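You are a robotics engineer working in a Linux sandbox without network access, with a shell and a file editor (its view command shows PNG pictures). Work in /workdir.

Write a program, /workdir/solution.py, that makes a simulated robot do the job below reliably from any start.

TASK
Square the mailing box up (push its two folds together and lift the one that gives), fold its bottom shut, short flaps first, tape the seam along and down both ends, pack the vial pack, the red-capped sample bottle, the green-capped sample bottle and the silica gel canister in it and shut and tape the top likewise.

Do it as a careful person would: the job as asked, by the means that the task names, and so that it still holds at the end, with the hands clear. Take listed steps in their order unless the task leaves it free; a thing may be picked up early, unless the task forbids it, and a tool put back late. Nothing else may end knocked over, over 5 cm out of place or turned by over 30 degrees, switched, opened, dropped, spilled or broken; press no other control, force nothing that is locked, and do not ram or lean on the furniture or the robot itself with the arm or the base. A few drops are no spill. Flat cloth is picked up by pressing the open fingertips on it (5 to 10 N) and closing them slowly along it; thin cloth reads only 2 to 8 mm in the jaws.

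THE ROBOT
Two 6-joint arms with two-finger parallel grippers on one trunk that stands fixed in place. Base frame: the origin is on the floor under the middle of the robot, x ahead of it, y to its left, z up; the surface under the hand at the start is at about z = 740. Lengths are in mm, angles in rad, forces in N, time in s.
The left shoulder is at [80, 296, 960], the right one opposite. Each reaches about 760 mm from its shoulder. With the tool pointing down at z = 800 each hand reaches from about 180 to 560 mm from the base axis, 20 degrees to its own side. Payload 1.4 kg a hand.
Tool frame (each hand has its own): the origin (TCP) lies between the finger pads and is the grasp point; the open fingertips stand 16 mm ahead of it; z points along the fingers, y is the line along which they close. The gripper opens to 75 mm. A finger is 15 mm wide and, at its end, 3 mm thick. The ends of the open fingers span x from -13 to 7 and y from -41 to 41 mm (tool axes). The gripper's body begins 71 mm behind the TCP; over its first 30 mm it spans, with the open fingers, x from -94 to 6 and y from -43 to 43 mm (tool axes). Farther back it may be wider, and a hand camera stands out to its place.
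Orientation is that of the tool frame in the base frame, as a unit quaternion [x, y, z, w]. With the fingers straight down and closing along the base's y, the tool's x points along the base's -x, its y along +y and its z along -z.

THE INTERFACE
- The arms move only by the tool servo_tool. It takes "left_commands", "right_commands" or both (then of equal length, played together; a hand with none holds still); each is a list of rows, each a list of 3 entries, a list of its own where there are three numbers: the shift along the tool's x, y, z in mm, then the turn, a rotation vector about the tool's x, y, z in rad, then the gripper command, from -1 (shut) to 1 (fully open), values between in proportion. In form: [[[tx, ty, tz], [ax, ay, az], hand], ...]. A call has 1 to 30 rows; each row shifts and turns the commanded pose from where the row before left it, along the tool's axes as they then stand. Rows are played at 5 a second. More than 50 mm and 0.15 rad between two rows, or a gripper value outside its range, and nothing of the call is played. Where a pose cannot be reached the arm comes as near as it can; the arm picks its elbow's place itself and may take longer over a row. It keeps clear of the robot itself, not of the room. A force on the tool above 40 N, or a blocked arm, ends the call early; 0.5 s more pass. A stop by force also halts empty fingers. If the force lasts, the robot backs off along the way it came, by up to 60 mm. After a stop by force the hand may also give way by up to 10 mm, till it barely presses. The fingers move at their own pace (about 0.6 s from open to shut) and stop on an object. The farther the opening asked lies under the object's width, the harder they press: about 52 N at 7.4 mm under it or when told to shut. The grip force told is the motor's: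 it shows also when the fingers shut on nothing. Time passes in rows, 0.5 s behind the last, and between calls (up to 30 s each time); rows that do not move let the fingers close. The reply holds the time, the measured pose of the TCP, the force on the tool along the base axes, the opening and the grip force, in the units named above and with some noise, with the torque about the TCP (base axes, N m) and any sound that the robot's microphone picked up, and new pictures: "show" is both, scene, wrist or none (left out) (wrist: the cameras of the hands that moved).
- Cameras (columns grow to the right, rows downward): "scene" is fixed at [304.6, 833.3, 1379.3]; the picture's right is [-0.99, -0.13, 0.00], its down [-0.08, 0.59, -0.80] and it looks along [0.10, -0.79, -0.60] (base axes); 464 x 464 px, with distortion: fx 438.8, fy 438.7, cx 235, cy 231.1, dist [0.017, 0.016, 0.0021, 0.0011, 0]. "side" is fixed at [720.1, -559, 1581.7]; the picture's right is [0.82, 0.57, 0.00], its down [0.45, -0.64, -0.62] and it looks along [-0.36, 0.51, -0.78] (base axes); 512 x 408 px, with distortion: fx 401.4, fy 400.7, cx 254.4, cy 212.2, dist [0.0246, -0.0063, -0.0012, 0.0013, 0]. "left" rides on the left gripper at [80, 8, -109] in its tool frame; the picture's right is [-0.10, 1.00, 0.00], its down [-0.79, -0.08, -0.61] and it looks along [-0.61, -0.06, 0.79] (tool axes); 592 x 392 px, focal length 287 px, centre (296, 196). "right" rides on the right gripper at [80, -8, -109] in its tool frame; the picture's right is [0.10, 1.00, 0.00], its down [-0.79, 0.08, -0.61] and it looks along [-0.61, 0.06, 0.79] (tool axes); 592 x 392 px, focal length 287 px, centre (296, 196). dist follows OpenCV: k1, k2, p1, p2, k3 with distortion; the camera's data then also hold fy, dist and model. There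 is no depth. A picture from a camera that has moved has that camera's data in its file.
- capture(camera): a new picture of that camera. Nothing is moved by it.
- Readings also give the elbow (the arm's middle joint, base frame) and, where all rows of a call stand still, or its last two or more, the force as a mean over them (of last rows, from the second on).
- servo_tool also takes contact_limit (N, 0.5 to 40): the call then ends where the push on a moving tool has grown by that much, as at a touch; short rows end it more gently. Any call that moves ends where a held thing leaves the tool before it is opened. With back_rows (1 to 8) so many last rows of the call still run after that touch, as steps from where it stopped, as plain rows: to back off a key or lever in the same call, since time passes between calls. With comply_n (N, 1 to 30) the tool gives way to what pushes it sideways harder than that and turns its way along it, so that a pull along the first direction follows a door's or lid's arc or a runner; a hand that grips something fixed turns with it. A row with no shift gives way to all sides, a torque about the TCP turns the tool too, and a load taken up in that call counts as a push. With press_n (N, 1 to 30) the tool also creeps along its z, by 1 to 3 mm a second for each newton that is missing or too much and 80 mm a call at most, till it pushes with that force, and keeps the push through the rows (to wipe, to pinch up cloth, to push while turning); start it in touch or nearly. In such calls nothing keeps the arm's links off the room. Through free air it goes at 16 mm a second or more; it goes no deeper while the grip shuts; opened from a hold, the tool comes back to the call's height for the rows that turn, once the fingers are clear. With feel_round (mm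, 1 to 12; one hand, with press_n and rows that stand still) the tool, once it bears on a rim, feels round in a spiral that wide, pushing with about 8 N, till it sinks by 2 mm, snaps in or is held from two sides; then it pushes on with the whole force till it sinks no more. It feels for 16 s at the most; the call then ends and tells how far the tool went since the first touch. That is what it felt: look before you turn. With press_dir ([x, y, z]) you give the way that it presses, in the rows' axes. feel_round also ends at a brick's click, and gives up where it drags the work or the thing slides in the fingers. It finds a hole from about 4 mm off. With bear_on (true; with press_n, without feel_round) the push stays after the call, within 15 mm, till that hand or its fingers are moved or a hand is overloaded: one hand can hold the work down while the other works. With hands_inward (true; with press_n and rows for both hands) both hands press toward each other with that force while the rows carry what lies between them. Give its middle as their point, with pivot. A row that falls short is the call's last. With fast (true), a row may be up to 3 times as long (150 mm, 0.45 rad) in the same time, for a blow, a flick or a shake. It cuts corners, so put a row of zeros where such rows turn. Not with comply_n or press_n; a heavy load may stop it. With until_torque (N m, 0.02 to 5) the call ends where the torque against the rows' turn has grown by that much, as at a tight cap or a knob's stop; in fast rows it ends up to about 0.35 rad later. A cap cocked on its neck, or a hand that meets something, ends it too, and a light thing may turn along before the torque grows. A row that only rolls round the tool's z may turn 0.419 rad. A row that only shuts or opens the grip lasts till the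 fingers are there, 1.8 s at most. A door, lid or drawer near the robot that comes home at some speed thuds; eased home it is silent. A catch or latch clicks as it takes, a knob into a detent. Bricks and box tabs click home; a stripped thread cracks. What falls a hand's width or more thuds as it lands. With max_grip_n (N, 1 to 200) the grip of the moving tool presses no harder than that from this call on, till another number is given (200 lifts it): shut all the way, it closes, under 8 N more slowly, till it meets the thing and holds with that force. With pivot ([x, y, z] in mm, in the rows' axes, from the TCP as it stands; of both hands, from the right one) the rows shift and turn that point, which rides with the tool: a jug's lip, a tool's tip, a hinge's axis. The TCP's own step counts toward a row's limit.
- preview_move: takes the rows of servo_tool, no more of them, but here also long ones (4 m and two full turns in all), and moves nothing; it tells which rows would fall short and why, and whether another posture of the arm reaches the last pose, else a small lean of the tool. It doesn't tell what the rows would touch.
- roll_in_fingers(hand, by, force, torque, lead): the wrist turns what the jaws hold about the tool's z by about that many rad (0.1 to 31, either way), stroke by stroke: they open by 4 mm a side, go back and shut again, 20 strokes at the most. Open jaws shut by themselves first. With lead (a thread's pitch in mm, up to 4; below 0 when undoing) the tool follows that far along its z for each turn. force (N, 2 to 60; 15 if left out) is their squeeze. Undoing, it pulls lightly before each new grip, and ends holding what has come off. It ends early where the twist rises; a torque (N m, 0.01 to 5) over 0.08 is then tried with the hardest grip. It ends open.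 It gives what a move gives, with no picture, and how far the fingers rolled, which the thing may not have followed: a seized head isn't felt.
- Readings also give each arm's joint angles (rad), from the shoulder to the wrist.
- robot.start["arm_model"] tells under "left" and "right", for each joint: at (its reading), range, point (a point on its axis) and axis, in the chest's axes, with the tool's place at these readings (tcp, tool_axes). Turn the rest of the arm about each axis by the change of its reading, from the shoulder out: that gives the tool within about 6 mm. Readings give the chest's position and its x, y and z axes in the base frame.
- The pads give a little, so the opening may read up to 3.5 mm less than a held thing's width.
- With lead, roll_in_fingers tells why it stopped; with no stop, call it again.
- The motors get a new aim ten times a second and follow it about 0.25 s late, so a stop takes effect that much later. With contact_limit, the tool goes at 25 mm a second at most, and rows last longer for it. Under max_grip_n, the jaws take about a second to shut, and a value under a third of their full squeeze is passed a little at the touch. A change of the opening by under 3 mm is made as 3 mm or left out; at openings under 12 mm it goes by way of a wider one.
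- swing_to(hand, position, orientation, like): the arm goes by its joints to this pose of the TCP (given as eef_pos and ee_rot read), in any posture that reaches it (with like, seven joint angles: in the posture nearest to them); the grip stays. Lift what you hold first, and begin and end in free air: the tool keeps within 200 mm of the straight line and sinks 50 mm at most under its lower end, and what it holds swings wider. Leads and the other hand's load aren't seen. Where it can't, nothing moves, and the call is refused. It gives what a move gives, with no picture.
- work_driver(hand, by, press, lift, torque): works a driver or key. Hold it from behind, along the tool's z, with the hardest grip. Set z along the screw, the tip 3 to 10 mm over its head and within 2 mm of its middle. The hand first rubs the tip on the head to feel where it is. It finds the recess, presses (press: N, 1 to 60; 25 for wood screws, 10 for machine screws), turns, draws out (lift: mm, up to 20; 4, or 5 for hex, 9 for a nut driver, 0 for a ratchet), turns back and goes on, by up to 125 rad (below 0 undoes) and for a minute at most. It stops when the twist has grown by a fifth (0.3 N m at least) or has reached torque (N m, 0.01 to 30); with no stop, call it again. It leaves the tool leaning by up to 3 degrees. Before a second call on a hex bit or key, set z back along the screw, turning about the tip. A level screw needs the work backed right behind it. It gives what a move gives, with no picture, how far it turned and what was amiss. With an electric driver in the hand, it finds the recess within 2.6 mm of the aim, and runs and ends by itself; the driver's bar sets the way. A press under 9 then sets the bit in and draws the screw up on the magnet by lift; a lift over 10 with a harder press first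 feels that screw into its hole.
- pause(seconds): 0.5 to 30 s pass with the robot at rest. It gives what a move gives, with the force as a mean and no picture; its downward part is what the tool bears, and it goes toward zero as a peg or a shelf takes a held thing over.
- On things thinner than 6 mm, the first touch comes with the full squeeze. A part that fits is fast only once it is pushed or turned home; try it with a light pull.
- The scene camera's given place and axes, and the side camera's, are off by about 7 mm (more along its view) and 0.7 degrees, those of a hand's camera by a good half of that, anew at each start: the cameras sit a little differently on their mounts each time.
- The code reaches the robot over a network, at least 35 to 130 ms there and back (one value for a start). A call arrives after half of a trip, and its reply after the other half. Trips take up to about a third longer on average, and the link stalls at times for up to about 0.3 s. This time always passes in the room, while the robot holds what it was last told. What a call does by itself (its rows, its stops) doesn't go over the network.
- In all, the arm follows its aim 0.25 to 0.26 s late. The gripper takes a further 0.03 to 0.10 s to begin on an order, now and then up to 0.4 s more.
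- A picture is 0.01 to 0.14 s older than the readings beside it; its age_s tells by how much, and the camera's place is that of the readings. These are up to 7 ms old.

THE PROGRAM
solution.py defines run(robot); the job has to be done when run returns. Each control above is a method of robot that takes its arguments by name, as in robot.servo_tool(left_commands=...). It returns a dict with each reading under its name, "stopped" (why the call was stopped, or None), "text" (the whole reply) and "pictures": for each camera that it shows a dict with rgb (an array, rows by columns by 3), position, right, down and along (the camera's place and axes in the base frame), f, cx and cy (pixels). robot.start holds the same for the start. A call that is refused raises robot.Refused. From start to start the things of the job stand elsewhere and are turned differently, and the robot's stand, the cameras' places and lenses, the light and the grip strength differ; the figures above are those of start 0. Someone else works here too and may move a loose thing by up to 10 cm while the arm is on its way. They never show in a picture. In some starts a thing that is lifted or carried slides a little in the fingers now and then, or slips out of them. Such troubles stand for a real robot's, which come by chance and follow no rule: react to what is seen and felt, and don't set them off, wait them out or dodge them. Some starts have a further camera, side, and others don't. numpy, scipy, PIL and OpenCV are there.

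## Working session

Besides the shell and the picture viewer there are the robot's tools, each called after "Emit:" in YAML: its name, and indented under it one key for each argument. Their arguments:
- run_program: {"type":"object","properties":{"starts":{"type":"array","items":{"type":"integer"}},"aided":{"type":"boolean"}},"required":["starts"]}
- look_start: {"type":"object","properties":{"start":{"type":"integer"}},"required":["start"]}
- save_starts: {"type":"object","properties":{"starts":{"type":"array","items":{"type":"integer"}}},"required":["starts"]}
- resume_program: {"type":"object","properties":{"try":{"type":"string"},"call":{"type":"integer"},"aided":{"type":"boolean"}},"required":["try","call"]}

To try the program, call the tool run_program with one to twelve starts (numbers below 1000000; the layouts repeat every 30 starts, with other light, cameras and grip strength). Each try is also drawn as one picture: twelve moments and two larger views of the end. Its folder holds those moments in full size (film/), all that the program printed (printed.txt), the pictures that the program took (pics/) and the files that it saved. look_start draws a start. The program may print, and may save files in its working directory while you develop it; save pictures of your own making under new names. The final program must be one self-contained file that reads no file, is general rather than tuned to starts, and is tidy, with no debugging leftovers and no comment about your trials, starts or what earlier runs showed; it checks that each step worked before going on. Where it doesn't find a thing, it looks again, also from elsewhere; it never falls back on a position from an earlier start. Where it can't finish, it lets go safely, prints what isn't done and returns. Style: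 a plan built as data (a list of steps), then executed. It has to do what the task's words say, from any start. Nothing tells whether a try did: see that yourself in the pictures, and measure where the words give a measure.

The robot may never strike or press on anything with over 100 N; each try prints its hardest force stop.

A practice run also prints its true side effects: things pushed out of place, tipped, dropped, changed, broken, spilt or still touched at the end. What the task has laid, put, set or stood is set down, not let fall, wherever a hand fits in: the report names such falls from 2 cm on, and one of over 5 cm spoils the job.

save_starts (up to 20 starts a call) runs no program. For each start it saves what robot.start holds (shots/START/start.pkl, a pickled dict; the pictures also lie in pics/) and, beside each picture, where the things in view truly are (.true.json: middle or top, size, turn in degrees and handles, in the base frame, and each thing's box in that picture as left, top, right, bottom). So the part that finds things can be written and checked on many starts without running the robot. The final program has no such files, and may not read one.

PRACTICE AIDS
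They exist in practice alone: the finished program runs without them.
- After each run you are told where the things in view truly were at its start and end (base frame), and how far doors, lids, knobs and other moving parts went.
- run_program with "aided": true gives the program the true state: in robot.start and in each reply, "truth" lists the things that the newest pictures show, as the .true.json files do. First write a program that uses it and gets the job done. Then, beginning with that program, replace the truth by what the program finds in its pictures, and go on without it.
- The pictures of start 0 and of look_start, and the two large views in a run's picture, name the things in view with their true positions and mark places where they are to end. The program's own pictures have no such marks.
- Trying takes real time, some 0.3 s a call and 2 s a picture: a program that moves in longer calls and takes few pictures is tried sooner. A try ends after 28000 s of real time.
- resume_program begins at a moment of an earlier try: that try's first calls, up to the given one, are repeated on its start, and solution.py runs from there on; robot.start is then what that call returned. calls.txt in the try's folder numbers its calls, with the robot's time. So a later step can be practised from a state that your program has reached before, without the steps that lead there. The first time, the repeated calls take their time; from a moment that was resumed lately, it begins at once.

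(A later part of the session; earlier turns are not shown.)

```bash
cd /workdir && sed -n 1,420p solution.py
```

```text
"""Set up a mailing box, tape its bottom, pack four things into it, and shut and tape its top.

Lengths are in mm, forces in N and angles in degrees; joint angles alone are in rad. Poses are 4 x 4 matrices.
"""
import re
from collections import namedtuple
from contextlib import suppress
from dataclasses import dataclass, field, replace

import cv2
import numpy as np
from scipy.spatial.transform import Rotation

TABLE = 740.0
HANDS = ("left", "right")
SIDE = {"left": 1, "right": -1}
X, Y, Z = np.eye(3)


class Trouble(Exception):
    """A step did not work."""


# ---------------------------------------------------------------- geometry

def vec(*values):
    return np.array(values, float)


def sin(angle):
    return np.sin(np.radians(angle))


def cos(angle):
    return np.cos(np.radians(angle))


def norm(v):
    return float(np.linalg.norm(v))


def unit(v):
    return v / norm(v)


def cross(a, b):
    return vec(a[1] * b[2] - a[2] * b[1], a[2] * b[0] - a[0] * b[2], a[0] * b[1] - a[1] * b[0])


def heading(angle):
    return vec(cos(angle), sin(angle), 0)


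def azimuth(v):
    return float(np.degrees(np.arctan2(v[1], v[0])))


def wrap(angle, period=360):
    return (angle + period / 2) % period - period / 2


def level(p, z=0.0):
    return vec(p[0], p[1], z)


def turn(axis, angle=1.0):
    """Rotation matrix for the rotation vector axis * angle."""
    size = norm(axis) * angle
    if abs(size) < 1e-9:
        return np.eye(3)
    x, y, z = unit(axis)
    k = np.array([[0, -z, y], [z, 0, -x], [-y, x, 0]])
    return np.eye(3) + sin(size) * k + (1 - cos(size)) * k @ k


def rotvec(rotation):
    return np.degrees(Rotation.from_matrix(rotation).as_rotvec())


def axes(z, x):
    """Rotation whose z axis is z and whose x axis lies as near to x as it can."""
    z = unit(z)
    x = unit(x - z * (x @ z))
    return np.array([x, cross(z, x), z]).T


def pose(place, rotation=np.eye(3)):
    result = np.eye(4)
    result[:3, :3], result[:3, 3] = rotation, place
    return result


def inverse(frame):
    return pose(-frame[:3, :3].T @ frame[:3, 3], frame[:3, :3].T)


def carry(frame, points):
    return points @ frame[:3, :3].T + frame[:3, 3]


def nudge(twist):
    return pose(twist[:3], turn(twist[3:]))


def gap_between(a, b):
    """The shift and the turn, along a's axes, that lead from pose a to pose b."""
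    step = inverse(a) @ b
    return np.r_[step[:3, 3], rotvec(step[:3, :3])]


def shifted(frame, shift):
    return pose(frame[:3, 3] + shift, frame[:3, :3])


def blend(a, b, part):
    return a @ nudge(gap_between(a, b) * part)


def beads(a, b, radius, count):
    """A row of balls (x, y, z, radius) from a to b."""
    return np.c_[np.linspace(a, b, count), np.full(count, radius)]


# ---------------------------------------------------------------- one arm

class Arm:
    """Kinematics of an arm, and the errors that lie between its readings and its true pose."""
    LOW = np.radians([-148, -88, 2, -88, -88, -118])
    HIGH = np.radians([148, 118, 175, 88, 88, 118])
    STIFFNESS = vec(80, 80, 80, 10, 10, 10)
    UPPER, FORE, BEND = 264.0, np.hypot(245, 60), np.arctan2(60, 245)

    def __init__(self, hand):
        self.base = vec(60, 300 * SIDE[hand], 959.8)
        self.errors = np.zeros(12)

    def chain(self, q):
        """The tool's pose, a point on each joint's axis, and those axes."""
        out = vec(np.cos(q[0]), np.sin(q[0]), 0)
        across = cross(Z, out)

        def way(pitch):
            return out * np.cos(pitch) - Z * np.sin(pitch)

        shoulder = self.base + 20 * out
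        elbow = shoulder + self.UPPER * way(q[1] - np.pi / 2)
        slope = q[1] + q[2] - np.pi / 2
        joint = elbow + self.FORE * way(slope - self.BEND)
        ahead, under = way(slope + q[3]), way(slope + q[3] + np.pi / 2)
        wrist = joint + 74 * ahead
        z = ahead * np.cos(q[4]) + across * np.sin(q[4])
        x = under * np.cos(q[5]) + cross(z, under) * np.sin(q[5])
        tool = pose(wrist + 166.3 * z + 44 * x, np.array([x, cross(z, x), z]).T)
        return (tool, np.array([self.base, shoulder, elbow, joint, wrist, wrist]),
                np.array([Z, across, across, across, -under, z]))

    def tool(self, q):
        return self.chain(q)[0]

    def solve(self, tool):
        """Joint angles for a pose, and by how far it lies within reach."""
        x, z = tool[:3, 0], tool[:3, 2]
        wrist = tool[:3, 3] - 166.3 * z - 44 * x - self.base
        swing = np.arctan2(wrist[1], wrist[0])
        out = vec(np.cos(swing), np.sin(swing), 0)
        pitch = np.arctan2(-z[2], z @ out)
        under = -out * np.sin(pitch) - Z * np.cos(pitch)
        far, high = wrist @ out - 20 - 74 * np.cos(pitch), wrist[2] + 74 * np.sin(pitch)
        span, a, b = np.hypot(far, high), self.UPPER, self.FORE
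        lift = np.arctan2(far, high) - np.arccos(np.clip((a * a + span * span - b * b) / (2 * a * span), -1, 1))
        bend = np.arccos(np.clip((span * span - a * a - b * b) / (2 * a * b), -1, 1)) + self.BEND
        yaw = np.arcsin(np.clip(z @ cross(Z, out), -1, 1))
        roll = np.arctan2(cross(under, x) @ z, under @ x)
        return vec(swing, lift, bend, pitch - lift - bend + np.pi / 2, yaw, roll), a + b - span

    def slack(self, tool):
        q, spare = self.solve(tool)
        return np.r_[np.degrees(np.minimum(q - self.LOW, self.HIGH - q)), spare]

    def reachable(self, tool, least=2.5):
        """The nearest pose that keeps a little way from the joints' ends."""
        weights = vec(1, 1, 1, 1.15, 1.15, 1.15)
        for _ in range(25):
            slack = self.slack(tool)
            worst = int(np.argmin(slack))
            if slack[worst] >= least - 0.05:
                break
            slope = vec(*[self.slack(tool @ nudge(e * weights * 0.01))[worst] - slack[worst] for e in np.eye(6)]) / 0.01
            step = slope * (least - slack[worst]) / (slope @ slope + 1e-6)
            tool = tool @ nudge(step * weights * min(1, 15 / (norm(step) + 1e-9)))
        return tool

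    def footing(self, errors):
        return pose(self.base) @ nudge(errors[6:12]) @ pose(-self.base)

    def true_pose(self, reading, errors=None):
        errors = self.errors if errors is None else errors
        q = self.solve(reading)[0]
        return self.footing(errors) @ self.tool(q + np.radians(errors[:6])) @ inverse(self.tool(q)) @ reading

    def order(self, tool, force=np.zeros(3), at=None, torque=np.zeros(3)):
        """The pose to command so that the tool truly stands at `tool` while it exerts that force and torque."""
        tool = inverse(self.footing(self.errors)) @ tool
        q = self.solve(tool)[0]
        plain, points, joint_axes = self.chain(q)
        lever = (tool[:3, 3] if at is None else at) - points
        load = np.cross(joint_axes, lever) @ force / 1000 + joint_axes @ torque
        return self.tool(q + load / self.STIFFNESS - np.radians(self.errors[:6])) @ inverse(plain) @ tool

    def balls(self, tool, width):
        """Balls that cover the arm and its hand."""
        q = self.solve(tool)[0]
        _, shoulder, elbow, joint, wrist, _ = self.chain(q)[1]
        parts = [beads(shoulder, elbow, 55, 7), beads(elbow, joint, 70, 6), beads(joint, wrist, 52, 3),
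                 beads(wrist, carry(tool, vec(-44, 0, -110)), 48, 3),
                 beads(carry(tool, vec(0, 0, -125)), carry(tool, vec(80, 0, -109)), 24, 4)]
        for side in (-1, 1):
            y = side * (width / 2 + 5)
            for a, b, radius in ((vec(-3, y, 8), vec(-10, y, -70), 14), (vec(-15, y, -5), vec(-75, y, -70), 18),
                                 (vec(-75, 30 * side, -88), vec(-10, 30 * side, -88), 30)):
                parts.append(beads(carry(tool, a), carry(tool, b), radius, 5))
        return np.vstack(parts)


# ---------------------------------------------------------------- both arms

NONE = np.zeros(3)
DOWN = np.diag([-1.0, 1.0, -1.0])
SHUT, OPEN = -1.0, 1.0
FELL_SHORT = "out of reach"
Goal = namedtuple("Goal", "tool grip force at torque", defaults=(None, NONE, None, NONE))
Goal.__doc__ = "A true pose of the tool, its grip (None: as it is), and the force that it is to exert at a point."


def opening(width):
    return float(np.clip(width / 37.5 - 1, SHUT, OPEN))


def touching(point, rotation, tip, grip=None, force=NONE):
    """The goal that has the hand's point `tip` at `point`, and pushes there."""
    return Goal(pose(point - rotation @ tip, rotation), grip, force, point)


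def gazing(hand, eye, target, roll=0.0):
    """The goal that has the hand's camera at `eye` and the target in the part of its picture that is free."""
    back = level(vec(60, 300 * SIDE[hand], 0) - eye)
    rotation = axes(target - eye, back + 0.3 * norm(back) * Z) @ turn(Z, roll) @ turn(Y, 17)
    return touching(eye, rotation, vec(80, 8 * SIDE[hand], -109))


class Rig:
    """Moves the arms to true poses, and keeps what the robot last told."""

    def __init__(self, robot):
        self.robot, self.reply, self.heard = robot, robot.start, []
        self.arms = {hand: Arm(hand) for hand in HANDS}
        self.eyes = Eyes(self.arms)
        self.pictures = dict(robot.start["pictures"])
        self.balances = {name: Balance() for name in self.pictures}
        self.fixed = [name for name in ("scene", "side") if name in self.pictures]
        self.mounts = {hand: inverse(self.reading(hand)) @ camera_pose(self.pictures[hand]) for hand in HANDS}
        self.aim = {hand: self.reading(hand) for hand in HANDS}
        self.grip = {hand: opening(self.width(hand)) for hand in HANDS}
        self.adrift, self.held = set(), np.zeros((0, 4))

    def call(self, control, **arguments):
        try:
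            reply = getattr(self.robot, control)(**arguments)
        except self.robot.Refused as reason:
            raise Trouble(f"the robot refused a move ({reason})") from None
        if "left_eef_pos" in reply:
            self.reply = reply
        self.heard += [line for line in reply["text"].split("\n") if line.startswith("heard")]
        return reply

    def reading(self, hand):
        return pose(self.reply[hand + "_eef_pos"], Rotation.from_quat(self.reply[hand + "_ee_rot"]).as_matrix())

    def tool(self, hand):
        return self.arms[hand].true_pose(self.reading(hand))

    def point(self, hand, tip=NONE):
        return carry(self.tool(hand), tip)

    def width(self, hand):
        return self.reply[hand + "_width"]

    def outlook(self, name):
        """The camera's last picture, placed where the camera stands now: it tells what a new one would cover."""
        balls = np.vstack([self.arms[hand].balls(self.tool(hand), self.width(hand)) for hand in HANDS if hand != name] + [self.load()])
        reading = self.reading(name) if name in HANDS else None
        view = View(name, self.pictures[name], reading, balls, self.balances[name].gains)
        if name in HANDS:
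            view.frame = view.given = view.reading @ self.mounts[name]
            view.hide_gripper(self.width(name))
        view.frame = self.eyes.camera(view)
        return view

    def view(self, name):
        self.pictures[name] = self.call("capture", camera=name)["pictures"][name]
        if name in HANDS:
            self.mounts[name] = inverse(self.reading(name)) @ camera_pose(self.pictures[name])
        view = self.outlook(name)
        return self.outlook(name) if self.balances[name].learn(view) else view

    def load(self):
        """Balls that cover what the right hand holds."""
        return np.c_[carry(self.tool("right"), self.held[:, :3]), self.held[:, 3]]

    def within_reach(self, hand, tool, least=5):
        """The pose, leant outward about the grasp point as far as the arm needs."""
        axis = unit(cross(level(tool[:3, 3] - self.arms[hand].base), Z))
        poses = [pose(tool[:3, 3], turn(axis, lean) @ tool[:3, :3]) for lean in range(0, 61, 2)]
        return max(poses, key=lambda p: min(self.slack(hand, Goal(p), 4), least))

    def slack(self, hand, goal, reserve=0):
        """How far the goal lies within the arm's limits. A stretched arm reads false forces, so some reach may be kept in reserve."""
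        return (self.arms[hand].slack(self.order(hand, goal)) - reserve * np.eye(7)[6]).min()

    def order(self, hand, goal):
        return self.arms[hand].order(goal.tool, goal.force, goal.at, goal.torque)

    def rows(self, starts, ends, pace, swing):
        """Commanded poses, one dict for each row, that lead the hands from starts to ends, as straight as the arms allow."""
        def line(a, b, pace, swing):
            gaps = [gap_between(a[hand], b[hand]) for hand in b]
            count = int(max(max(norm(gap[:3]) / pace, norm(gap[3:]) / swing) for gap in gaps) + 0.999) or 1
            return [{hand: blend(a[hand], b[hand], (i + 1) / count) for hand in b} for i in range(count)]

        rows = [{hand: self.arms[hand].reachable(row[hand]) for hand in row} for row in line(starts, ends, pace, swing)]
        return [row for a, b in zip([starts] + rows, rows) for row in line(a, b, 49, 8.4)]

    def play(self, paths, pace, swing, hold, **options):
        """paths: for each hand a list of (commanded pose, grip). Returns why the robot stopped early, if it did."""
        now, grips, table = {hand: self.aim[hand] for hand in paths}, dict(self.grip), []
        for i in range(max(map(len, paths.values()))):
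            stage = {hand: path[min(i, len(path) - 1)] for hand, path in paths.items()}
            grips = {hand: grips[hand] if grip is None else grip for hand, (_, grip) in stage.items()}
            table += [(row, grips) for row in self.rows(now, {hand: s[0] for hand, s in stage.items()}, pace, swing)]
            now = table[-1][0]
        table += table[-1:] * hold
        for first in range(0, len(table), 30):
            commands = {hand + "_commands": [] for hand in paths}
            for row, grips in table[first:first + 30]:
                for hand in paths:
                    step = gap_between(self.aim[hand], row[hand])
                    commands[hand + "_commands"].append([step[:3].tolist(), np.radians(step[3:]).tolist(), float(grips[hand])])
                    self.aim[hand], self.grip[hand] = row[hand], grips[hand]
            try:
                reply = self.call("servo_tool", **commands, **options)
            except Trouble:
                self.lose_aim()
                raise
            if reply["stopped"]:
                self.lose_aim()
                return reply["stopped"]
            misses = re.findall(r"short by ([\d.]+) mm and ([\d.]+) rad", reply["text"])
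            if misses:
                self.adrift |= set(paths)
            if sum(float(shift) + 100 * float(swing) for shift, swing in misses) > 25:
                return FELL_SHORT
        return None

    def lose_aim(self):
        self.aim, self.adrift = {hand: self.reading(hand) for hand in HANDS}, set(HANDS)

    def move(self, pace=25, swing=7, hold=0, options=None, **goals):
        """Leads each named hand straight through its goal or list of goals."""
        paths = {hand: [(self.order(hand, goal), goal.grip) for goal in ([path] if isinstance(path, Goal) else path)]
                 for hand, path in goals.items()}
        stopped = self.play(paths, pace, swing, hold, **options or {})
        if stopped:
            raise Trouble(f"a move was cut short ({stopped})")

    def travel(self, pace=40, **goals):
        """Takes each named hand through free air to its goal, turning all joints evenly."""
        paths = {}
        for hand, goal in goals.items():
            arm = self.arms[hand]
            end = arm.reachable(self.order(hand, goal))
            first, last = arm.solve(self.aim[hand])[0], arm.solve(end)[0]
            paths[hand] = [(arm.tool(q), goal.grip) for q in np.linspace(first, last, 7)[1:-1]] + [(end, goal.grip)]
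        stopped = self.play(paths, pace, 8.2, 0)
        if stopped not in (None, FELL_SHORT):
            raise Trouble(f"a move was cut short ({stopped})")
        for hand in sorted(self.adrift & set(goals)):
            self.aim[hand] = end = paths[hand][-1][0]
            self.call("swing_to", hand=hand, position=end[:3, 3].tolist(), like=list(self.reply[hand + "_joint angles"]),
                      orientation=Rotation.from_matrix(end[:3, :3]).as_quat().tolist())
            self.adrift.discard(hand)

    def settle(self, tolerance=2.0, **goals):
        """Moves to the goals in free air and takes out what the joints' friction and sag leave."""
        self.move(pace=15, hold=1, **goals)
        for _ in range(2):
            misses = {hand: gap_between(self.tool(hand), goal.tool) for hand, goal in goals.items()}
            if all(norm(miss[:3]) < tolerance for miss in misses.values()):
                break
            self.play({hand: [(self.aim[hand] @ nudge(np.clip(miss * 0.85, -10, 10)), None)] for hand, miss in misses.items()}, 10, 4, 1)

    def move_on(self, hand, start, end, pace):
        """Moves as from start to end, and keeps what settling has added to the command."""
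        stopped = self.play({hand: [(self.aim[hand] @ inverse(start) @ end, None)]}, pace, 4, 1)
        if stopped:
            raise Trouble(f"a move was cut short ({stopped})")

    def set_grip(self, hand, grip, **options):
        self.play({hand: [(self.aim[hand], grip)]}, 25, 7, 2, **options)

    def pause(self, seconds):
        self.call("pause", seconds=seconds)


# ---------------------------------------------------------------- the box's shape

CARD = 3.5
LONG, SHORT = 240.0, 170.0
WALL_HEIGHTS = vec(101, 94, 101, 94)
FLAP, SLOT = 86.0, 7.0
CUBE = np.array([(a, b, c) for a in (-1, 1) for b in (-1, 1) for c in (-1, 1)], float)
```

```bash
cd /workdir && sed -n 420,800p solution.py
```

```text
CUBE = np.array([(a, b, c) for a in (-1, 1) for b in (-1, 1) for c in (-1, 1)], float)


@dataclass(frozen=True)
class Box:
    """Frame in the middle of the tube: x along the long walls, z along the tube.

    The sides count from the long wall at -y through +x. flaps[0] are at -z, flaps[1] at +z; 0 is open, 90 is shut.
    """
    frame: np.ndarray
    shear: float = 90.0
    flaps: np.ndarray = field(default_factory=lambda: np.zeros((2, 4)))

    def changed(self, by):
        """Shifted and turned along the base's axes (6 numbers), sheared (1) and with its flaps moved (8)."""
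        frame = pose(self.frame[:3, 3] + by[:3], turn(by[3:6]) @ self.frame[:3, :3])
        return Box(frame, self.shear + by[6], self.flaps + by[7:].reshape(2, 4))

    @property
    def middle(self):
        return carry(self.frame, vec(SHORT / 2 * cos(self.shear), SHORT / 2 * (sin(self.shear) - 1), 0))

    def corners(self):
        """The eight corners of each of the four walls and the eight flaps."""
        lean = SHORT * heading(self.shear)
        start = vec(-LONG / 2, -SHORT / 2, 0) + np.array([0 * X, LONG * X, LONG * X + lean, lean])
        run = np.roll(start, -1, 0) - start
        length = np.linalg.norm(run, axis=1)[:, None]
        along = run / length
        out = np.c_[along[:, 1], -along[:, 0], np.zeros(4)]
        middle, rise = start + run / 2 + out * CARD / 2, WALL_HEIGHTS[:, None] / 2 * Z
        centres, halves = [middle], [(run / 2, out * CARD / 2, rise)]
        for end, angles in zip((-1, 1), self.flaps[:, :, None]):
            way = end * Z * cos(angles) - out * sin(angles)
            face = out * cos(angles) + end * Z * sin(angles)
            centres.append(middle + end * rise + way * FLAP / 2)
            halves.append((along * (length - SLOT) / 2, face * CARD / 2, way * FLAP / 2))
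        halves = np.concatenate([np.stack(h, 1) for h in halves])
        return carry(self.frame, np.concatenate(centres)[:, None] + CUBE @ halves)


# ---------------------------------------------------------------- pictures

def camera_pose(picture):
    return pose(picture["position"], axes(vec(*picture["along"]), vec(*picture["right"])))


def hues(colour):
    """How much bluer than red, and how much greener than either, the colours are."""
    red, green, blue = np.moveaxis(np.log(colour + 6), -1, 0)
    return blue - red, green - (red + blue) / 2


class Balance:
    """The gains that take one camera's colour cast out, judged by the picture that had most of the blue table in it."""
    TABLE_BLUE = 0.21

    def __init__(self):
        self.cells, self.gains = 300, np.ones(3, np.float32)

    def learn(self, view):
        """Returns whether the gains have changed."""
        laid, seen = Chart.lay(view, view.raw, TABLE)
        cool, verdant = hues(laid[seen & Chart.MIDDLE])
        table = (verdant < 0.05 + 0.1 * cool) & (cool > -0.3)
        if table.any():
            table &= np.abs(cool - np.percentile(cool[table], 70)) < 0.2
        if table.sum() <= self.cells:
            return False
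        cast = np.median(cool[table]) - self.TABLE_BLUE
        gains = np.exp([cast / 2, -np.median(verdant[table]), -cast / 2], dtype=np.float32)
        self.cells, self.gains = table.sum(), gains / gains.min()
        return True


class View:
    """One picture. `reading` is the pose read for the hand that carries the camera, if one does."""

    def __init__(self, name, picture, reading, balls, gains):
        self.name, self.reading, self.balls, self.rgb = name, reading, balls, picture["rgb"]
        self.focal = vec(picture["f"], picture.get("fy") or picture["f"])
        self.centre = vec(picture["cx"], picture["cy"])
        self.dist = np.zeros(5) if picture.get("dist") is None else np.array(picture["dist"], float)
        self.given = self.frame = camera_pose(picture)
        self.masks = None
        self.size = vec(*self.rgb.shape[1::-1])
        self.raw = cv2.GaussianBlur(self.rgb.astype(np.float32), (0, 0), 0.7)
        self.colour = np.minimum(self.raw * gains, 255)
        red, green, blue = np.moveaxis(self.colour + 6, 2, 0)
        self.warmth = red - blue
        warm = (red > 1.3 * blue) & (red > green) | (red > 258) & (blue < 220)
        self.tan = (warm & (red < 2.1 * green) & (green > 1.08 * blue)).astype(np.float32)
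        self.free = np.ones(self.rgb.shape[:2], np.float32)

    def tape(self):
        red, green, blue = np.moveaxis(self.colour + 6, 2, 0)
        return ((red > 1.7 * blue) & (green > blue) & (red > 1.1 * green)).astype(np.float32)

    def hide_gripper(self, width):
        finger = np.array([(7, -2, 18), (-14, -2, 18), (7, 6, 18), (-14, 6, 18),
                           (7, -2, -71), (-96, -2, -71), (7, 30, -71), (-96, 30, -71)], float)
        parts = [(finger + Y * width / 2) * vec(1, side, 1) for side in (-1, 1)]
        for part in parts + [vec(-44, 0, -100) + CUBE * vec(54, 55, 34)]:
            pixels = self.project(carry(self.reading, part))
            cv2.fillConvexPoly(self.free, cv2.convexHull(pixels.astype(np.int32)), 0)
        self.free = cv2.erode(self.free, np.ones((21, 21), np.uint8))

    def project(self, points, frame=None):
        frame = self.frame if frame is None else frame
        local = (points - frame[:3, 3]) @ frame[:3, :3]
        flat = np.clip(local[..., :2] / np.maximum(local[..., 2:], 1), -6, 6)
        x, y = flat[..., 0], flat[..., 1]
        k1, k2, p1, p2, k3 = self.dist
        r = np.minimum(x * x + y * y, 1.5)
        bent = np.stack([x * k + 2 * p1 * x * y + p2 * (r + 2 * x * x), y * k + p1 * (r + 2 * y * y) + 2 * p2 * x * y], -1)
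        return bent * self.focal + self.centre - 0.5

    @staticmethod
    def sample(image, pixels):
        pixels = pixels.astype(np.float32)
        values = cv2.remap(image, np.atleast_2d(pixels[..., 0]), np.atleast_2d(pixels[..., 1]), cv2.INTER_LINEAR)
        return values.reshape(pixels.shape[:-1] + image.shape[2:])

    def sees(self, points):
        """Which of the points lie in the picture and are not behind an arm."""
        pixels = self.project(points)
        seen = (self.sample(self.free, pixels) > 0.99) & (pixels > 4).all(-1) & (pixels < self.size - 5).all(-1)
        rays = points - self.frame[:3, 3]
        reach = np.linalg.norm(rays, axis=-1, keepdims=True)
        centres = self.balls[:, :3] - self.frame[:3, 3]
        depth = rays / reach @ centres.T
        near = (centres ** 2).sum(1) - depth ** 2 < self.balls[:, 3] ** 2
        return seen & ~(near & (depth > 0) & (depth < reach + 40)).any(-1)

    def silhouette(self, corners):
        """The mask that convex solids cover, and each solid's outline as a ring of corner numbers."""
        mask, rings = np.zeros(self.rgb.shape[:2], np.uint8), []
        for solid in self.project(corners).astype(np.float32):
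            ring = cv2.convexHull(solid, returnPoints=False)[:, 0]
            cv2.fillConvexPoly(mask, np.round(solid[ring] * 8).astype(np.int32), 1, shift=3)
            rings.append(ring)
        return mask, rings

    def rim(self, corners):
        """Points on the solids' common outline, as weights of all their corners; their normals; their edges."""
        mask, rings = self.silhouette(corners)
        flat, count = corners.reshape(-1, 3), corners.shape[1]
        pixels = self.project(flat)
        mixes, normals, edges = [], [], []
        for solid, ring in enumerate(rings):
            ring = ring + solid * count
            for a, b in zip(ring, np.roll(ring, -1)):
                run = pixels[b] - pixels[a]
                if norm(run) < 10:
                    continue
                number = int(min(24, norm(run) / 4))
                mix = np.zeros((number, len(flat)))
                mix[:, b] = (np.arange(number) + 1) / (number + 1)
                mix[:, a] = 1 - mix[:, b]
                mixes.append(mix)
                normals += [vec(run[1], -run[0]) / norm(run)] * number
                edges += [len(mixes)] * number
        if not mixes:
            return np.zeros((0, len(flat))), np.zeros((0, 2)), np.zeros(0, int)
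        mixes, normals, edges = np.vstack(mixes), np.array(normals), np.array(edges)
        outside = self.project(mixes @ flat)[:, None] + normals[:, None] * vec(2.2, 3.5, 5)[:, None]
        keep = (self.sample(mask.astype(np.float32), outside).max(1) < 0.3) & self.sees(mixes @ flat)
        return mixes[keep], normals[keep], edges[keep]

    def find_edges(self, pixels, normals, reach):
        """How far along each normal the card ends; nan where it does not."""
        steps = np.arange(-reach - 3, reach + 4.0)
        line = pixels[:, None] + normals[:, None] * steps[:, None]
        warmth, tan, free = (self.sample(image, line) for image in (self.warmth, self.tan, self.free))
        drop = warmth[:, :-2] - warmth[:, 2:]
        before, peak, after = drop[:, 1:-3], drop[:, 2:-2], drop[:, 3:-1]
        inside = np.maximum(tan[:, :-6], tan[:, 1:-5]) > 0.5
        fits = (peak >= before) & (peak > after) & (peak > 6) & inside & (tan[:, 6:] < 0.5) & (free[:, 6:] > 0.99)
        score = fits * np.sqrt(np.abs(peak)) / (1 + (2 * steps[3:-3] / reach) ** 2)
        rows, best = np.arange(len(pixels)), score.argmax(1)
        a, b, c = before[rows, best], peak[rows, best], after[rows, best]
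        return np.where(fits[rows, best], steps[3:-3][best] + (c - a) / (2 * (2 * b - a - c) + 1e-6), np.nan)


Fit = namedtuple("Fit", "box share counts doubt errors spread")
Fit.__doc__ = "The fitted box, the share of its outline that was found, each view's (found, visible) points, and the spreads."


class Eyes:
    """Fits the box's outline to pictures, and with it the errors of both arms and of all cameras."""
    SLOTS = {"left": slice(0, 18), "right": slice(18, 36), "scene": slice(36, 42), "side": slice(42, 48)}
    ARM_SPREAD = [1.5, 2, 2, 2.5, 2.5, 1.5] + [8, 6, 5, 0.8, 0.8, 0.3] + [3, 3, 3, 0.35, 0.35, 0.35]
    CAMERA_SPREAD = [7, 7, 12, 0.7, 0.7, 0.7]
    WOBBLE = vec(0.6, 0.6, 0.6, 0.12, 0.12, 0.12)

    def __init__(self, arms):
        self.arms = arms
        self.errors = np.zeros(48)
        self.spread = np.diag(vec(*self.ARM_SPREAD * 2, *self.CAMERA_SPREAD * 2) ** 2)

    def camera(self, view, errors=None):
        """Where a view's camera truly stood."""
        own = self.errors[self.SLOTS[view.name]] if errors is None else errors
        if view.reading is None:
            return view.given @ nudge(own)
        return self.arms[view.name].true_pose(view.reading, own) @ inverse(view.reading) @ view.given @ nudge(own[12:])

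    def sensitivity(self, view):
        own = self.errors[self.SLOTS[view.name]]
        base = self.camera(view, own)
        return np.array([gap_between(base, self.camera(view, own + e * 0.01)) for e in np.eye(len(own))]).T / 0.01

    def fit(self, views, box, loose, reaches=(24, 16, 10, 6, 4, 3)):
        free, known = np.flatnonzero(loose), len(self.errors)
        first = known + len(free)
        prior = np.zeros((first + 6 * len(views),) * 2)
        prior[:known, :known] = np.linalg.inv(self.spread)
        prior[known:, known:] = np.diag(np.r_[loose[free], np.tile(self.WOBBLE, len(views))] ** -2.0)
        state, change = np.zeros(len(prior)), np.zeros(15)
        slopes = [self.sensitivity(view) for view in views]
        for reach in np.repeat(reaches, 2):
            corners = box.changed(change).corners()
            moved = [box.changed(change + e * 0.01).corners().reshape(-1, 3) for e in np.eye(15)[free]]
            normal, pull, counts = prior.copy(), -prior @ state, np.zeros((len(views), 2))
            for number, view in enumerate(views):
                slot, own = self.SLOTS[view.name], slice(first + 6 * number, first + 6 * number + 6)
                view.frame = self.camera(view, self.errors[slot] + state[slot]) @ nudge(state[own])
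                mixes, normals, edges = view.rim(corners)
                if len(mixes) < 8:
                    continue
                points = mixes @ corners.reshape(-1, 3)
                pixels = view.project(points)
                offsets = view.find_edges(pixels, normals, reach)
                weights = np.nan_to_num((1 + (offsets / (0.4 * reach)) ** 2) ** -2.0)
                counts[number] = (np.abs(offsets) < 2).sum(), len(offsets)
                weights /= (np.bincount(edges)[edges] / 2 + 2) * (0.15 * reach) ** 2
                others = [view.project(points, view.frame @ nudge(e * 0.01)) for e in np.eye(6)]
                others += [view.project(mixes @ c) for c in moved]
                rates = ((np.array(others) - pixels) * normals).sum(-1).T / 0.01
                rows = np.zeros((len(pixels), len(prior)))
                rows[:, own], rows[:, slot], rows[:, known:first] = rates[:, :6], rates[:, :6] @ slopes[number], rates[:, 6:]
                normal += rows.T @ (rows * weights[:, None])
                pull += rows.T @ (weights * np.nan_to_num(offsets))
            state += np.linalg.solve(normal, pull)
            change[free] = state[known:first]
        doubt, others = np.zeros(15), np.r_[:known, first:len(prior)]
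        doubt[free] = np.sqrt(np.diag(np.linalg.inv(normal))[known:first])
        spread = np.linalg.inv(normal[np.ix_(others, others)])
        return Fit(box.changed(change), counts[:, 0].sum() / max(counts[:, 1].sum(), 40), counts, doubt,
                   self.errors + state[:known], spread[:known, :known])

    def learn(self, fit):
        self.errors, self.spread = fit.errors, fit.spread
        for hand, arm in self.arms.items():
            arm.errors = self.errors[self.SLOTS[hand]][:12]


def looseness(shift=0.0, yaw=0.0, shear=0.0, lower=(0, 0, 0, 0), upper=(0, 0, 0, 0), tilt=0.0):
    """How far each of the box's 15 numbers may be from what is expected."""
    return vec(shift, shift, 3 * tilt, tilt, tilt, yaw, shear, *lower, *upper)


def flat_box(centre, angle):
    """The flat box with the given middle; `angle` points to the fold that gives."""
    along = heading(angle)
    return Box(pose(level(centre, TABLE + CARD + SHORT / 2) - along * SHORT / 2, axes(cross(along, Z), along)), 2.2)


def upright_box(centre, angle, flaps):
    """The box standing on its lower flaps, open or shut; `angle` is the azimuth of its length."""
    height = WALL_HEIGHTS[0] / 2 + (2 if flaps[0, 0] > 45 else FLAP)
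    return Box(pose(level(centre, TABLE + height), turn(Z, angle)), 90.0, flaps)


def upright(box):
    return box.frame[2, 2] > 0.5


class Chart:
    """A grid of 5 mm cells on the table, onto which pictures are laid."""
    CELL = 5.0
    XY = np.stack(np.meshgrid(np.arange(0, 900, CELL), np.arange(-800, 800, CELL), indexing="ij"), -1)
    MIDDLE = (np.abs(XY - vec(470, 0)) < vec(140, 480)).all(-1)

    @classmethod
    def lay(cls, view, image, height):
        """The image's values on the cells at that height, and which of the cells the view sees."""
        points = np.dstack([cls.XY, np.full(cls.XY.shape[:2], height)])
        return view.sample(image, view.project(points)), view.sees(points[::2, ::2]).repeat(2, 0).repeat(2, 1)

    @classmethod
    def distance(cls, place):
        return np.linalg.norm(cls.XY - place[:2], axis=-1)


def spot_flat_box(views):
    """Roughly where the flat box lies: the tan patch that best matches its outline."""
    layers = [Chart.lay(view, view.tan, TABLE + 10) for view in views]
    evidence = sum((2 * tan - 1) * seen for tan, seen in layers) / np.maximum(sum(seen for _, seen in layers), 1)
    offsets = np.stack(np.meshgrid(*[np.arange(-280, 281, Chart.CELL)] * 2, indexing="ij"), -1)
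    best = (0, None)
    for angle in range(-180, 0, 5):
        beyond = (np.abs(offsets @ turn(Z, angle)[:2, :2]) - vec(205, 136)).max(-1)
        scores = cv2.filter2D(evidence, -1, np.select([beyond < 0, beyond < 30], [1.0, -1.0]), borderType=cv2.BORDER_CONSTANT)
        cell = np.unravel_index(scores.argmax(), scores.shape)
        if scores[cell] > best[0]:
            best = (scores[cell], flat_box(Chart.XY[cell], angle))
    if best[0] < 2000:
        raise Trouble("the flat box is not in sight")
    return best[1]


def flat_place(box):
    """The middle of the flat box, and the azimuth of the fold that gives."""
    return level(box.frame[:3, 3] + box.frame[:3, 0] * SHORT / 2, TABLE), azimuth(box.frame[:3, 0])


def right_way_round(views, box):
    """The slots between the upper flaps lie off the middle, away from the fold that gives."""
    centre, angle = flat_place(box)
    grid = np.stack(np.meshgrid(np.arange(-52, -17.0), np.r_[-125:-60:5, 65:130:5], [11.0], indexing="ij"), -1)[:, :, 0]

    def slot_darkness(way):
        points, darkness = carry(pose(centre, turn(Z, way)), grid), []
        for view in views:
            seen = view.sees(points).all(0)
            if seen.sum() > 5:
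                profile = view.sample(view.colour[..., 0], view.project(points))[:, seen].mean(1)
                darkness.append(1 - profile.min() / np.median(profile))
        return np.mean(darkness or [0])

    return flat_box(centre, max((angle, angle + 180), key=slot_darkness))


# ---------------------------------------------------------------- the loose things

def disc(*radii):
    return np.array([r * heading(a + r) for r in radii for a in range(0, 360, 20)])


def oblong(x0, x1, y0, y1):
    """Points round a rectangle."""
    xs, ys = np.linspace(x0, x1, 14), np.linspace(y0, y1, 5)
    return np.array([(x, y, 0) for x in xs for y in (y0, y1)] + [(x, y, 0) for x in (x0, x1) for y in ys])


def border(corners, offset):
    """Points round a polygon, that far outside it. Its corners run clockwise."""
    return np.vstack([np.linspace(a, b, int(norm(b - a) / 8) + 2)[1:-1] + offset * unit(cross(Z, b - a))
                      for a, b in zip(corners, np.roll(corners, -1, 0))])


Mark = namedtuple("Mark", "colour inside outside")
Mark.__doc__ = "Points on a thing that have a colour as seen from above, and points round them that have not."


@dataclass(frozen=True)
class Kind:
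    """A thing as it rests on the table. Its first mark is a patch of that radius at that height.

    The fingers hold it at the height `held_at`; on its way down the hand checks its place from the heights in `looks`.
    """
    name: str
    height: float
    radius: float
    held_at: float
    width: float
    marks: tuple
    period: float = 0.0
    looks: tuple = (75, 36)


def bottle(colour):
    return Kind(f"{colour}-capped sample bottle", 70, 13, 69, 27, (Mark(colour, disc(5, 11), disc(16, 22)),))


def on_its_side(kind):
    """A bottle that has fallen over: the cap at the origin, and the body toward -x, where it hides the table."""
    marks = (Mark(kind.marks[0].colour, oblong(-3, 3, -9, 9), oblong(-15, 15, -21, 21)),
             Mark("table", oblong(-80, 22, -33, 33), oblong(-58, -22, -7, 7)))
```

```bash
cd /workdir && sed -n 800,1180p solution.py
```

```text
             Mark("table", oblong(-80, 22, -33, 33), oblong(-58, -22, -7, 7)))
    return replace(kind, height=21, radius=9, held_at=23, width=38, marks=marks, period=360, looks=())


VIALS = Kind("vial pack", 38, 19, 33, 45, (Mark("white", np.vstack([oblong(-36, 36, -15, 18), oblong(-30, 30, -12, 2)]),
                                                np.vstack([oblong(-42, 42, -21, 24), oblong(-50, 50, -28, 31)])),), 180)
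RED, GREEN = bottle("red"), bottle("green")
CANISTER = Kind("silica gel canister", 42, 22, 35, 44, (Mark("white", disc(10, 20), disc(25, 33)),))
GUN = Kind("tape gun", 54, 37, 29, 22, (Mark("blue", np.vstack([disc(20, 34), oblong(-180, -72, -32, -17) - 8 * Z]),
                                             np.vstack([disc(41, 48), oblong(-200, -58, -39, -10) - 8 * Z])),), 360, (130,))
ITEMS = (VIALS, RED, GREEN, CANISTER)

# The overturned gun shows its grey plate, and beside it, at the origin, a piece of the roll's blue core.
GUN_PLATE = np.array([(-75, 11, 0), (-75, 66, 0), (50, 80, 0), (101, 92, 0), (108, 84, 0), (33, 11, 0)], float)
OVERTURNED = replace(GUN, height=57, radius=11, width=27, marks=(
    Mark("blue", np.vstack([oblong(-14, 14, -5, 7), oblong(-160, -90, 45, 56) - 17 * Z]), oblong(-42, 42, -20, 18)),
    Mark("grey", border(GUN_PLATE, -4), border(GUN_PLATE, 5))))
FALLEN = {RED.name: on_its_side(RED), GREEN.name: on_its_side(GREEN), GUN.name: OVERTURNED}


def colours(view):
    """Masks of the colours that tell the things apart, judged against the table's own blue and its brightness near by."""
    red, green, blue = np.moveaxis(view.colour + 6, 2, 0)
    cool, verdant = hues(view.colour)
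    cool, glaring = cool - Balance.TABLE_BLUE, np.minimum(red, blue) > 228
    table = ((np.abs(cool + 0.01) < 0.16) * (np.abs(verdant) < 0.09) * ~glaring * view.free).astype(np.float32)
    laid, seen = Chart.lay(view, np.dstack([cool, green]), TABLE)
    laid = laid[seen & Chart.MIDDLE & (laid[..., 0] > -0.24)]
    light = np.median(laid[:, 1]) if len(laid) > 300 else 110
    near = (cv2.blur(green * table, (101, 101)) + 0.02 * light) / (cv2.blur(table, (101, 101)) + 0.02)
    pale = (np.abs(cool + 0.35) < 0.17) & (red < 1.2 * green) & (green < 1.15 * red)
    masks = {"red": (red > 1.45 * green) & (green ** 3 < red * blue ** 2),
             "green": verdant > 0.33,
             "white": glaring | pale & (green > 0.9 * np.minimum(light, near)),
             "grey": (np.abs(cool + 0.29) < 0.13) & (np.abs(verdant) < 0.07),
             "blue": (cool > 0.24) & (blue > green),
             "table": table}
    return {name: mask.astype(np.float32) for name, mask in masks.items()}


def colour_mask(view, name):
    view.masks = view.masks or colours(view)
    return view.masks[name]


def match(mark, height, views, places):
    """How well the mark fits the pictures at each place (x, y, angle): 1 at best."""
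    points = np.vstack([mark.inside, mark.outside])
    c, s = cos(places[:, 2:]), sin(places[:, 2:])
    world = np.stack([places[:, :1] + c * points[:, 0] - s * points[:, 1], places[:, 1:2] + s * points[:, 0] + c * points[:, 1],
                      np.broadcast_to(points[:, 2] + height, (len(places), len(points)))], -1)
    total, count = np.zeros(world.shape[:2]), np.full(world.shape[:2], 1e-6)
    for view in views:
        middle = world[len(world) // 2].mean(0)
        if view.sees(middle + disc(0, 25)).mean() > 0.3:
            pixels, ray = view.project(world), view.frame[:3, 3] - middle
            weight = view.sample(view.free, pixels) * unit(ray)[2] ** 2 / norm(ray)
            total, count = total + weight * view.sample(colour_mask(view, mark.colour), pixels), count + weight
    share = np.where(count > 1e-4, total / count, 0.5)
    return share[:, :len(mark.inside)].mean(1) - share[:, len(mark.inside):].mean(1)


def refine(kind, views, near, turns=(0,)):
    """The best fit of the thing close to a pose, and the pose that has it."""
    place = vec(*near[:2, 3], azimuth(near[:3, 0]))
    for step, turns in ((4, turns), (2, np.arange(-6, 7, 1.5)), (1, np.arange(-2, 2.1, 0.5))):
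        shifts = np.arange(-3, 4) * step
        places = place + np.stack(np.meshgrid(shifts, shifts, turns if kind.period else [0]), -1).reshape(-1, 3)
        fits = np.mean([match(mark, near[2, 3] + kind.height, views, places) for mark in kind.marks], 0)
        place = places[fits > fits.max() - 0.01].mean(0) if step < 4 else places[fits.argmax()]
    return fits.max(), pose(level(place, near[2, 3]), turn(Z, place[2]))


def spot(kind, views, region, ground=TABLE):
    """The best fit of a thing in that region of the chart, and its pose: None if the views do not show it."""
    evidence, count = 0, 0.3
    for view in views:
        mask, seen = Chart.lay(view, colour_mask(view, kind.marks[0].colour), ground + kind.height)
        evidence, count = evidence + mask * seen, count + seen
    offsets = np.hypot(*np.mgrid[-12:13, -12:13]) * Chart.CELL
    core, ring = offsets < kind.radius, (offsets > kind.radius + 6) & (offsets < kind.radius + 22)
    scores = cv2.filter2D(evidence / count, -1, core / core.sum() - ring / ring.sum()) * region
    fits = [(0.5, None)]
    while len(fits) < 6 and scores.max() > 0.15:
        point = level(Chart.XY[np.unravel_index(scores.argmax(), scores.shape)], ground)
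        scores[Chart.distance(point) < 30] = 0
        fits.append(refine(kind, views, pose(point), np.arange(-kind.period / 2, kind.period / 2 + 1, 5)))
    return max((fit for fit in fits if fit[1] is None or region[Chart.distance(fit[1][:3, 3]) < 8].any()), key=lambda fit: fit[0])


def best_form(forms, views, region, ground=TABLE):
    """The form of a thing that fits the views best, and its pose."""
    (_, place), form = max(((spot(form, views, region, ground), form) for form in forms), key=lambda found: found[0][0])
    return form, place


def bare_table(views):
    """The cells of the chart where the pictures show the table top. Its colour beyond its straight edges is floor."""
    votes, count = 0, 0.1
    for view in views:
        mask, seen = Chart.lay(view, colour_mask(view, "table"), TABLE)
        votes, count = votes + mask * seen, count + seen

    def edge(angle, least):
        """How sharply the colour ends in that direction from the table's middle, and the cells short of that line."""
        out = np.maximum(((Chart.XY - vec(550, 0)) @ heading(angle)[:2] - least) / Chart.CELL, 0).astype(int)
        totals = np.bincount(out.ravel(), (votes / count).ravel() ** 4, 10)[1:]
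        steps = totals[:-4] - totals[4:]
        return steps.max(), out <= steps.argmax() + 2

    front = max(range(120, 241), key=lambda angle: edge(angle, 100)[0])
    within = edge(front, 100)[1] & edge(front - 90, 380)[1] & edge(front + 90, 380)[1]
    return (cv2.medianBlur((votes > 0.34 * count + 0.07).astype(np.uint8), 5) > 0) & within


def hull(cells):
    outline = cv2.convexHull(cv2.findNonZero(cells.astype(np.uint8)))
    return cv2.fillConvexPoly(np.zeros(cells.shape, np.uint8), outline, 1) > 0


# ---------------------------------------------------------------- the job's state, and looking

VIEWPOINTS = [(270, 220, 1000, 90), (510, 220, 1000, 120), (450, 160, 1060, -90), (270, 400, 1060, -90), (270, 160, 1000, -60)]
TIP = vec(0, 0, 16)


class Job:
    """What is known so far.

    `shapes` are other states that the box may be in during the present step; `astray` tells where things left the fingers;
    `mirror` lays the berths in the box out so that the canister's lies where its hand has room.
    """

    def __init__(self, robot):
        self.rig = Rig(robot)
        self.box = self.table = self.gun_home = self.gun_in_hand = None
        self.things, self.loads, self.astray, self.packed = {}, {}, {}, set()
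        self.shapes, self.attempt, self.mirror = [], 0, 0
        self.trim, self.lane = np.zeros(4), 0.0

    def others(self, kind):
        """The places of all other things."""
        return {name: place for name, place in self.things.items() if name != kind.name}


def mirrored(hand, x, y, z):
    """A place given for the left hand, or its mirror image for the right."""
    return vec(x, y * SIDE[hand], z)


def nearest_hands(place):
    return sorted(HANDS, key=lambda hand: -place[1, 3] * SIDE[hand])


def overlook(job, *hands):
    """Takes the hands up and back to where their cameras see the box."""
    target = vec(430, 0, TABLE) if job.box is None else level(job.box.middle, job.box.corners()[..., 2].mean())
    job.rig.travel(**{hand: gazing(hand, mirrored(hand, 200, 290, 1170), target)._replace(grip=OPEN) for hand in hands})


def sure(fit, loose):
    limits = np.r_[2.2, 2.2, 4, 2, 2, 0.9, 3, np.full(8, np.inf)]
    return fit.share > max(0.66, 0.84 - 0.04 * len(fit.counts)) and fit.counts[:, 0].sum() > 60 and (fit.doubt < np.maximum(limits, 0.05 * loose)).all()


def search(job, views, loose):
    """Fits the box as it is expected; failing that, in the other shapes that it may have and in places round about."""
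    eyes = job.rig.eyes
    fit = eyes.fit(views, job.box, loose)
    if fit.share < 0.8:
        starts = [job.box.changed(np.r_[far * heading(way), 0, 0, 20 * (-1) ** (way // 45) * (far < 60), np.zeros(9)])
                  for far in (45, 95) for way in range(0, 360, 45)]
        rough = max((eyes.fit(views, start, loose * 1.5, (30, 20, 12, 6)) for start in [*job.shapes, *starts]), key=lambda f: f.share)
        fit = max(fit, eyes.fit(views, rough.box, loose, (10, 6, 4, 3)), key=lambda f: f.share)
    return fit


def look(job, loose, free=HANDS):
    """Finds the box again, with one camera after another until that is sure; the free hands may move for it."""
    rig, views = job.rig, []
    for moved in ((), free):
        if moved:
            overlook(job, *moved)
        worth = {}
        for name in moved or (*HANDS, *rig.fixed):
            outlook = rig.outlook(name)
            worth[name] = len(outlook.rim(job.box.corners())[0]) * (norm(outlook.frame[:3, 3] - job.box.middle) > 230)
        for name in sorted((name for name in worth if worth[name] > 30), key=worth.get, reverse=True):
            views.append(rig.view(name))
            fit = search(job, views, loose)
            if sure(fit, loose):
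                job.box = fit.box
                return views
    raise Trouble("the box is not where it should be")


def inspect(job, loose):
    """Finds the box again. Returns pictures of it from both hands, and any others that this took."""
    views = look(job, loose)
    return views + [job.rig.view(hand) for hand in HANDS if hand not in [view.name for view in views]]


def survey(job):
    """Finds the flat box, and learns the arms' and cameras' errors from pictures of it. Then finds the other things."""
    rig = job.rig
    overlook(job, *HANDS)
    views = [rig.view(name) for name in (*rig.fixed, *HANDS)]
    box = rig.eyes.fit(views, spot_flat_box(views), looseness(25, 6), (40, 24, 16, 10, 6, 4)).box
    box = right_way_round(views, box)
    target = np.clip(flat_place(box)[0], vec(380, -90, 0), vec(500, 90, TABLE))
    for x, y, z, roll in VIEWPOINTS:
        rig.travel(**{hand: gazing(hand, mirrored(hand, x, y, z), target, roll * SIDE[hand]) for hand in HANDS})
        rig.pause(0.5)
        views += [rig.view(hand) for hand in HANDS]
    rig.travel(**{hand: gazing(hand, mirrored(hand, 260, 400, 1130), mirrored(hand, 420, 440, TABLE)) for hand in HANDS})
    rig.pause(0.5)
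    views += [rig.view(hand) for hand in HANDS]
    fit = rig.eyes.fit(views, box, looseness(25, 6), (40, 24, 16, 10, 6, 4, 3, 3))
    if fit.share < 0.88 - 0.03 * job.attempt:
        raise Trouble("the pictures of the flat box do not agree")
    rig.eyes.learn(fit)
    job.box, job.table, job.things = fit.box, bare_table(views), {}
    for kind in (*ITEMS, GUN):
        job.things[kind.name] = find(job, kind, views)


def vacant(job, kind, near=None, radius=140):
    """The cells of the table on which the thing may be."""
    cells = hull(job.table)
    for place in job.others(kind).values():
        cells &= Chart.distance(place[:3, 3]) > 35
    return cells if near is None else cells & (Chart.distance(near) < radius)


def sweep(job, near):
    """Yields pictures of one part of the table after another."""
    for hand in sorted(HANDS, key=lambda hand: 0 if near is None else -near[1] * SIDE[hand]):
        for x, y in ((400, 330), (540, 150), (300, 130), (520, 480)):
            job.rig.travel(**{hand: gazing(hand, mirrored(hand, 170 + 0.3 * x, 130 + 0.6 * y, 1170), mirrored(hand, x, y, TABLE))})
            yield job.rig.view(hand)


def find(job, kind, views, near=None):
    """Where a thing stands: by these views, or else by new ones from other places."""
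    place, more = spot(kind, views, vacant(job, kind, near))[1], sweep(job, near)
    while place is None:
        view = next(more, None)
        if view is None:
            raise Trouble(f"the {kind.name} is not in sight")
        place = spot(kind, [view], vacant(job, kind))[1]
    return place


def examine(job, forms, near):
    """Looks from three sides for a thing that has fallen. Returns the form that fits best, and its place."""
    rig, more = job.rig, sweep(job, near)
    while True:
        hand, views = nearest_hands(pose(near))[0], []
        out = level(near - rig.arms[hand].base)
        for side in (-1, 0, 1):
            eye = level(rig.arms[hand].base, 1120) + turn(Z, azimuth(out) + 24 * side) @ X * np.clip(norm(out) - 130 + 60 * abs(side), 190, 420)
            rig.travel(**{hand: gazing(hand, eye, level(near, TABLE))._replace(grip=OPEN)})
            views.append(rig.view(hand))
        form, place = best_form(forms, views, vacant(job, forms[0], near, 240))
        if place is not None:
            return form, place
        while place is None:
            view = next(more, None)
            if view is None:
                raise Trouble(f"the {form.name} is not in sight")
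            place = best_form(forms, [view], vacant(job, forms[0]))[1]
        near = place[:3, 3]


# ---------------------------------------------------------------- picking up and setting down

FLAT_PLACE, FLAT_ANGLE = vec(425, -80, TABLE), -90
GUN_REST = pose(vec(480, -420, TABLE), turn(Z, 70))
GUN_BALLS = np.vstack([beads(vec(-180, -24, 29), vec(100, -50, 29), 25, 10), beads(10 * Z, 10 * Z, 62, 1)])
LEAST_ROOM = -7
SHELF = vec(160, 440, 840)
Lean = namedtuple("Lean", "pitch roll")
Lean.__doc__ = "Pitch leans the fingers along their faces; roll leans them sideways, so that a flat-sided thing tilts with them."
UPRIGHT = Lean(0, 0)
GENTLE, HARD = {"max_grip_n": 18}, {"max_grip_n": 200}


def obstacles(job, kind):
    """Balls that cover the other things."""
    shapes = {VIALS.name: beads(vec(-20, 0, 16), vec(20, 0, 16), 28, 3), CANISTER.name: beads(20 * Z, 20 * Z, 28, 1), GUN.name: GUN_BALLS}
    placed = [(place, shapes.get(name, beads(20 * Z, 52 * Z, 20, 2))) for name, place in job.others(kind).items()]
    return np.vstack([np.c_[carry(place, balls[:, :3]), balls[:, 3]] for place, balls in placed])


def beyond_walls(box, points):
    """How far the points lie outside the upright box's walls; below zero inside them."""
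    beyond = np.abs(carry(inverse(box.frame), points)[..., :2]) - vec(LONG, SHORT) / 2
    return np.minimum(beyond.max(-1), 0) + np.linalg.norm(np.maximum(beyond, 0), axis=-1)


def clearance(a, b):
    return (np.linalg.norm(a[:, None, :3] - b[None, :, :3], axis=2) - a[:, None, 3] - b[None, :, 3]).min()


def roominess(job, hand, kind):
    """A measure of the hand's room in a pose: to its joints' ends, the robot, the table, the box and the other things."""
    rig, others, rim = job.rig, obstacles(job, kind), job.box.corners()[..., 2].max()

    def room(tool):
        balls = rig.arms[hand].balls(tool, kind.width + 24)
        column = np.hypot(*(balls[-34:, :2] - rig.arms[hand].base[:2]).T) - balls[-34:, 3] - 85
        bulky = balls[balls[:, 3] > 20]
        shelf = np.linalg.norm(np.maximum(np.abs(bulky[:, :3]) - SHELF, 0), axis=1) - bulky[:, 3]
        walls = np.hypot(beyond_walls(job.box, balls[:, :3]), np.maximum(balls[:, 2] - rim, 0)) - balls[:, 3]
        return min(3 * rig.slack(hand, Goal(tool), 11), clearance(balls, others) + 4, column.min(), shelf.min(),
                   walls.min() + 4 if upright(job.box) else np.inf, (bulky[:, 2] - bulky[:, 3]).min() - TABLE, 25)

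    return room


def grasp_pose(job, hand, kind, place, lean=UPRIGHT):
    """The pose in which the hand holds the thing at that place with most room, and how much room that is."""
    point, room = place[:3, 3] + kind.held_at * Z, roominess(job, hand, kind)
    outward = azimuth(point - job.rig.arms[hand].base)
    angles = azimuth(place[:3, 0]) + vec(0, 180) if kind.period else outward + np.arange(-100, 101, 10)
    tools = [pose(point, turn(Z, angle) @ turn(Y, -lean.pitch) @ turn(X, lean.roll) @ DOWN) for angle in angles]
    return max(((tool, room(tool) - abs(wrap(azimuth(-tool[:3, 0]) - outward)) / 50) for tool in tools), key=lambda found: found[1])


def above(job, hand, tool, height, grip=None):
    return Goal(job.rig.within_reach(hand, shifted(tool, height * Z)), grip)


def check_hold(job, hand, kind):
    if abs(job.rig.width(hand) - kind.width) > 9:
        job.astray[kind.name] = job.rig.point(hand)
        raise Trouble(f"the fingers do not hold the {kind.name}")


def release(job, hand, room):
    job.rig.set_grip(hand, opening(job.rig.width(hand) + room))
    job.loads.pop(hand, None)


def hover(job, hand, kind, grasp):
    """Brings the open fingers to just above the thing, watching it on the way down. Returns the pose for the grasp."""
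    rig, grip = job.rig, opening(kind.width + 30)
    for _ in range(5):
        place = job.things[kind.name]
        hold = inverse(place) @ grasp(place)
        rig.travel(**{hand: above(job, hand, place @ hold, 215 if upright(job.box) and kind is not GUN else 170, OPEN)})
        for height in kind.looks:
            rig.settle(6, **{hand: above(job, hand, place @ hold, height, OPEN if height > 50 else grip)})
            expected, (fit, place) = place, refine(kind, [rig.view(hand)], place, np.arange(-15, 16, 5))
            if fit < 0.45 or norm(place[:3, 3] - expected[:3, 3]) > 17:
                break
        else:
            job.things[kind.name] = place
            rig.settle(**{hand: above(job, hand, place @ hold, 36, grip)})
            return place @ hold
        rig.move(**{hand: above(job, hand, expected @ hold, 130, OPEN)})
        job.things[kind.name] = find(job, kind, [rig.view(hand)], expected[:3, 3])
    raise Trouble(f"the {kind.name} does not stay where it was seen")


def take(job, hand, kind, grasp, squeeze):
    """Shuts the fingers on the thing. `grasp` tells the tool's pose for the thing's place."""
    rig, tool = job.rig, hover(job, hand, kind, grasp)
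    rig.move_on(hand, above(job, hand, tool, 36).tool, tool, 10)
    rig.set_grip(hand, SHUT, **squeeze)
    check_hold(job, hand, kind)
    job.loads[hand] = (kind, tool)
    return tool


def lift(job, hand, tool):
    """Raises what the hand holds, and clear of the box if it was inside."""
    inside = upright(job.box) and beyond_walls(job.box, tool[:3, 3]) < 0
    job.rig.move(pace=15, **{hand: [above(job, hand, tool, up) for up in ((30, 110, 170, 215) if inside else (30, 110))]})
```

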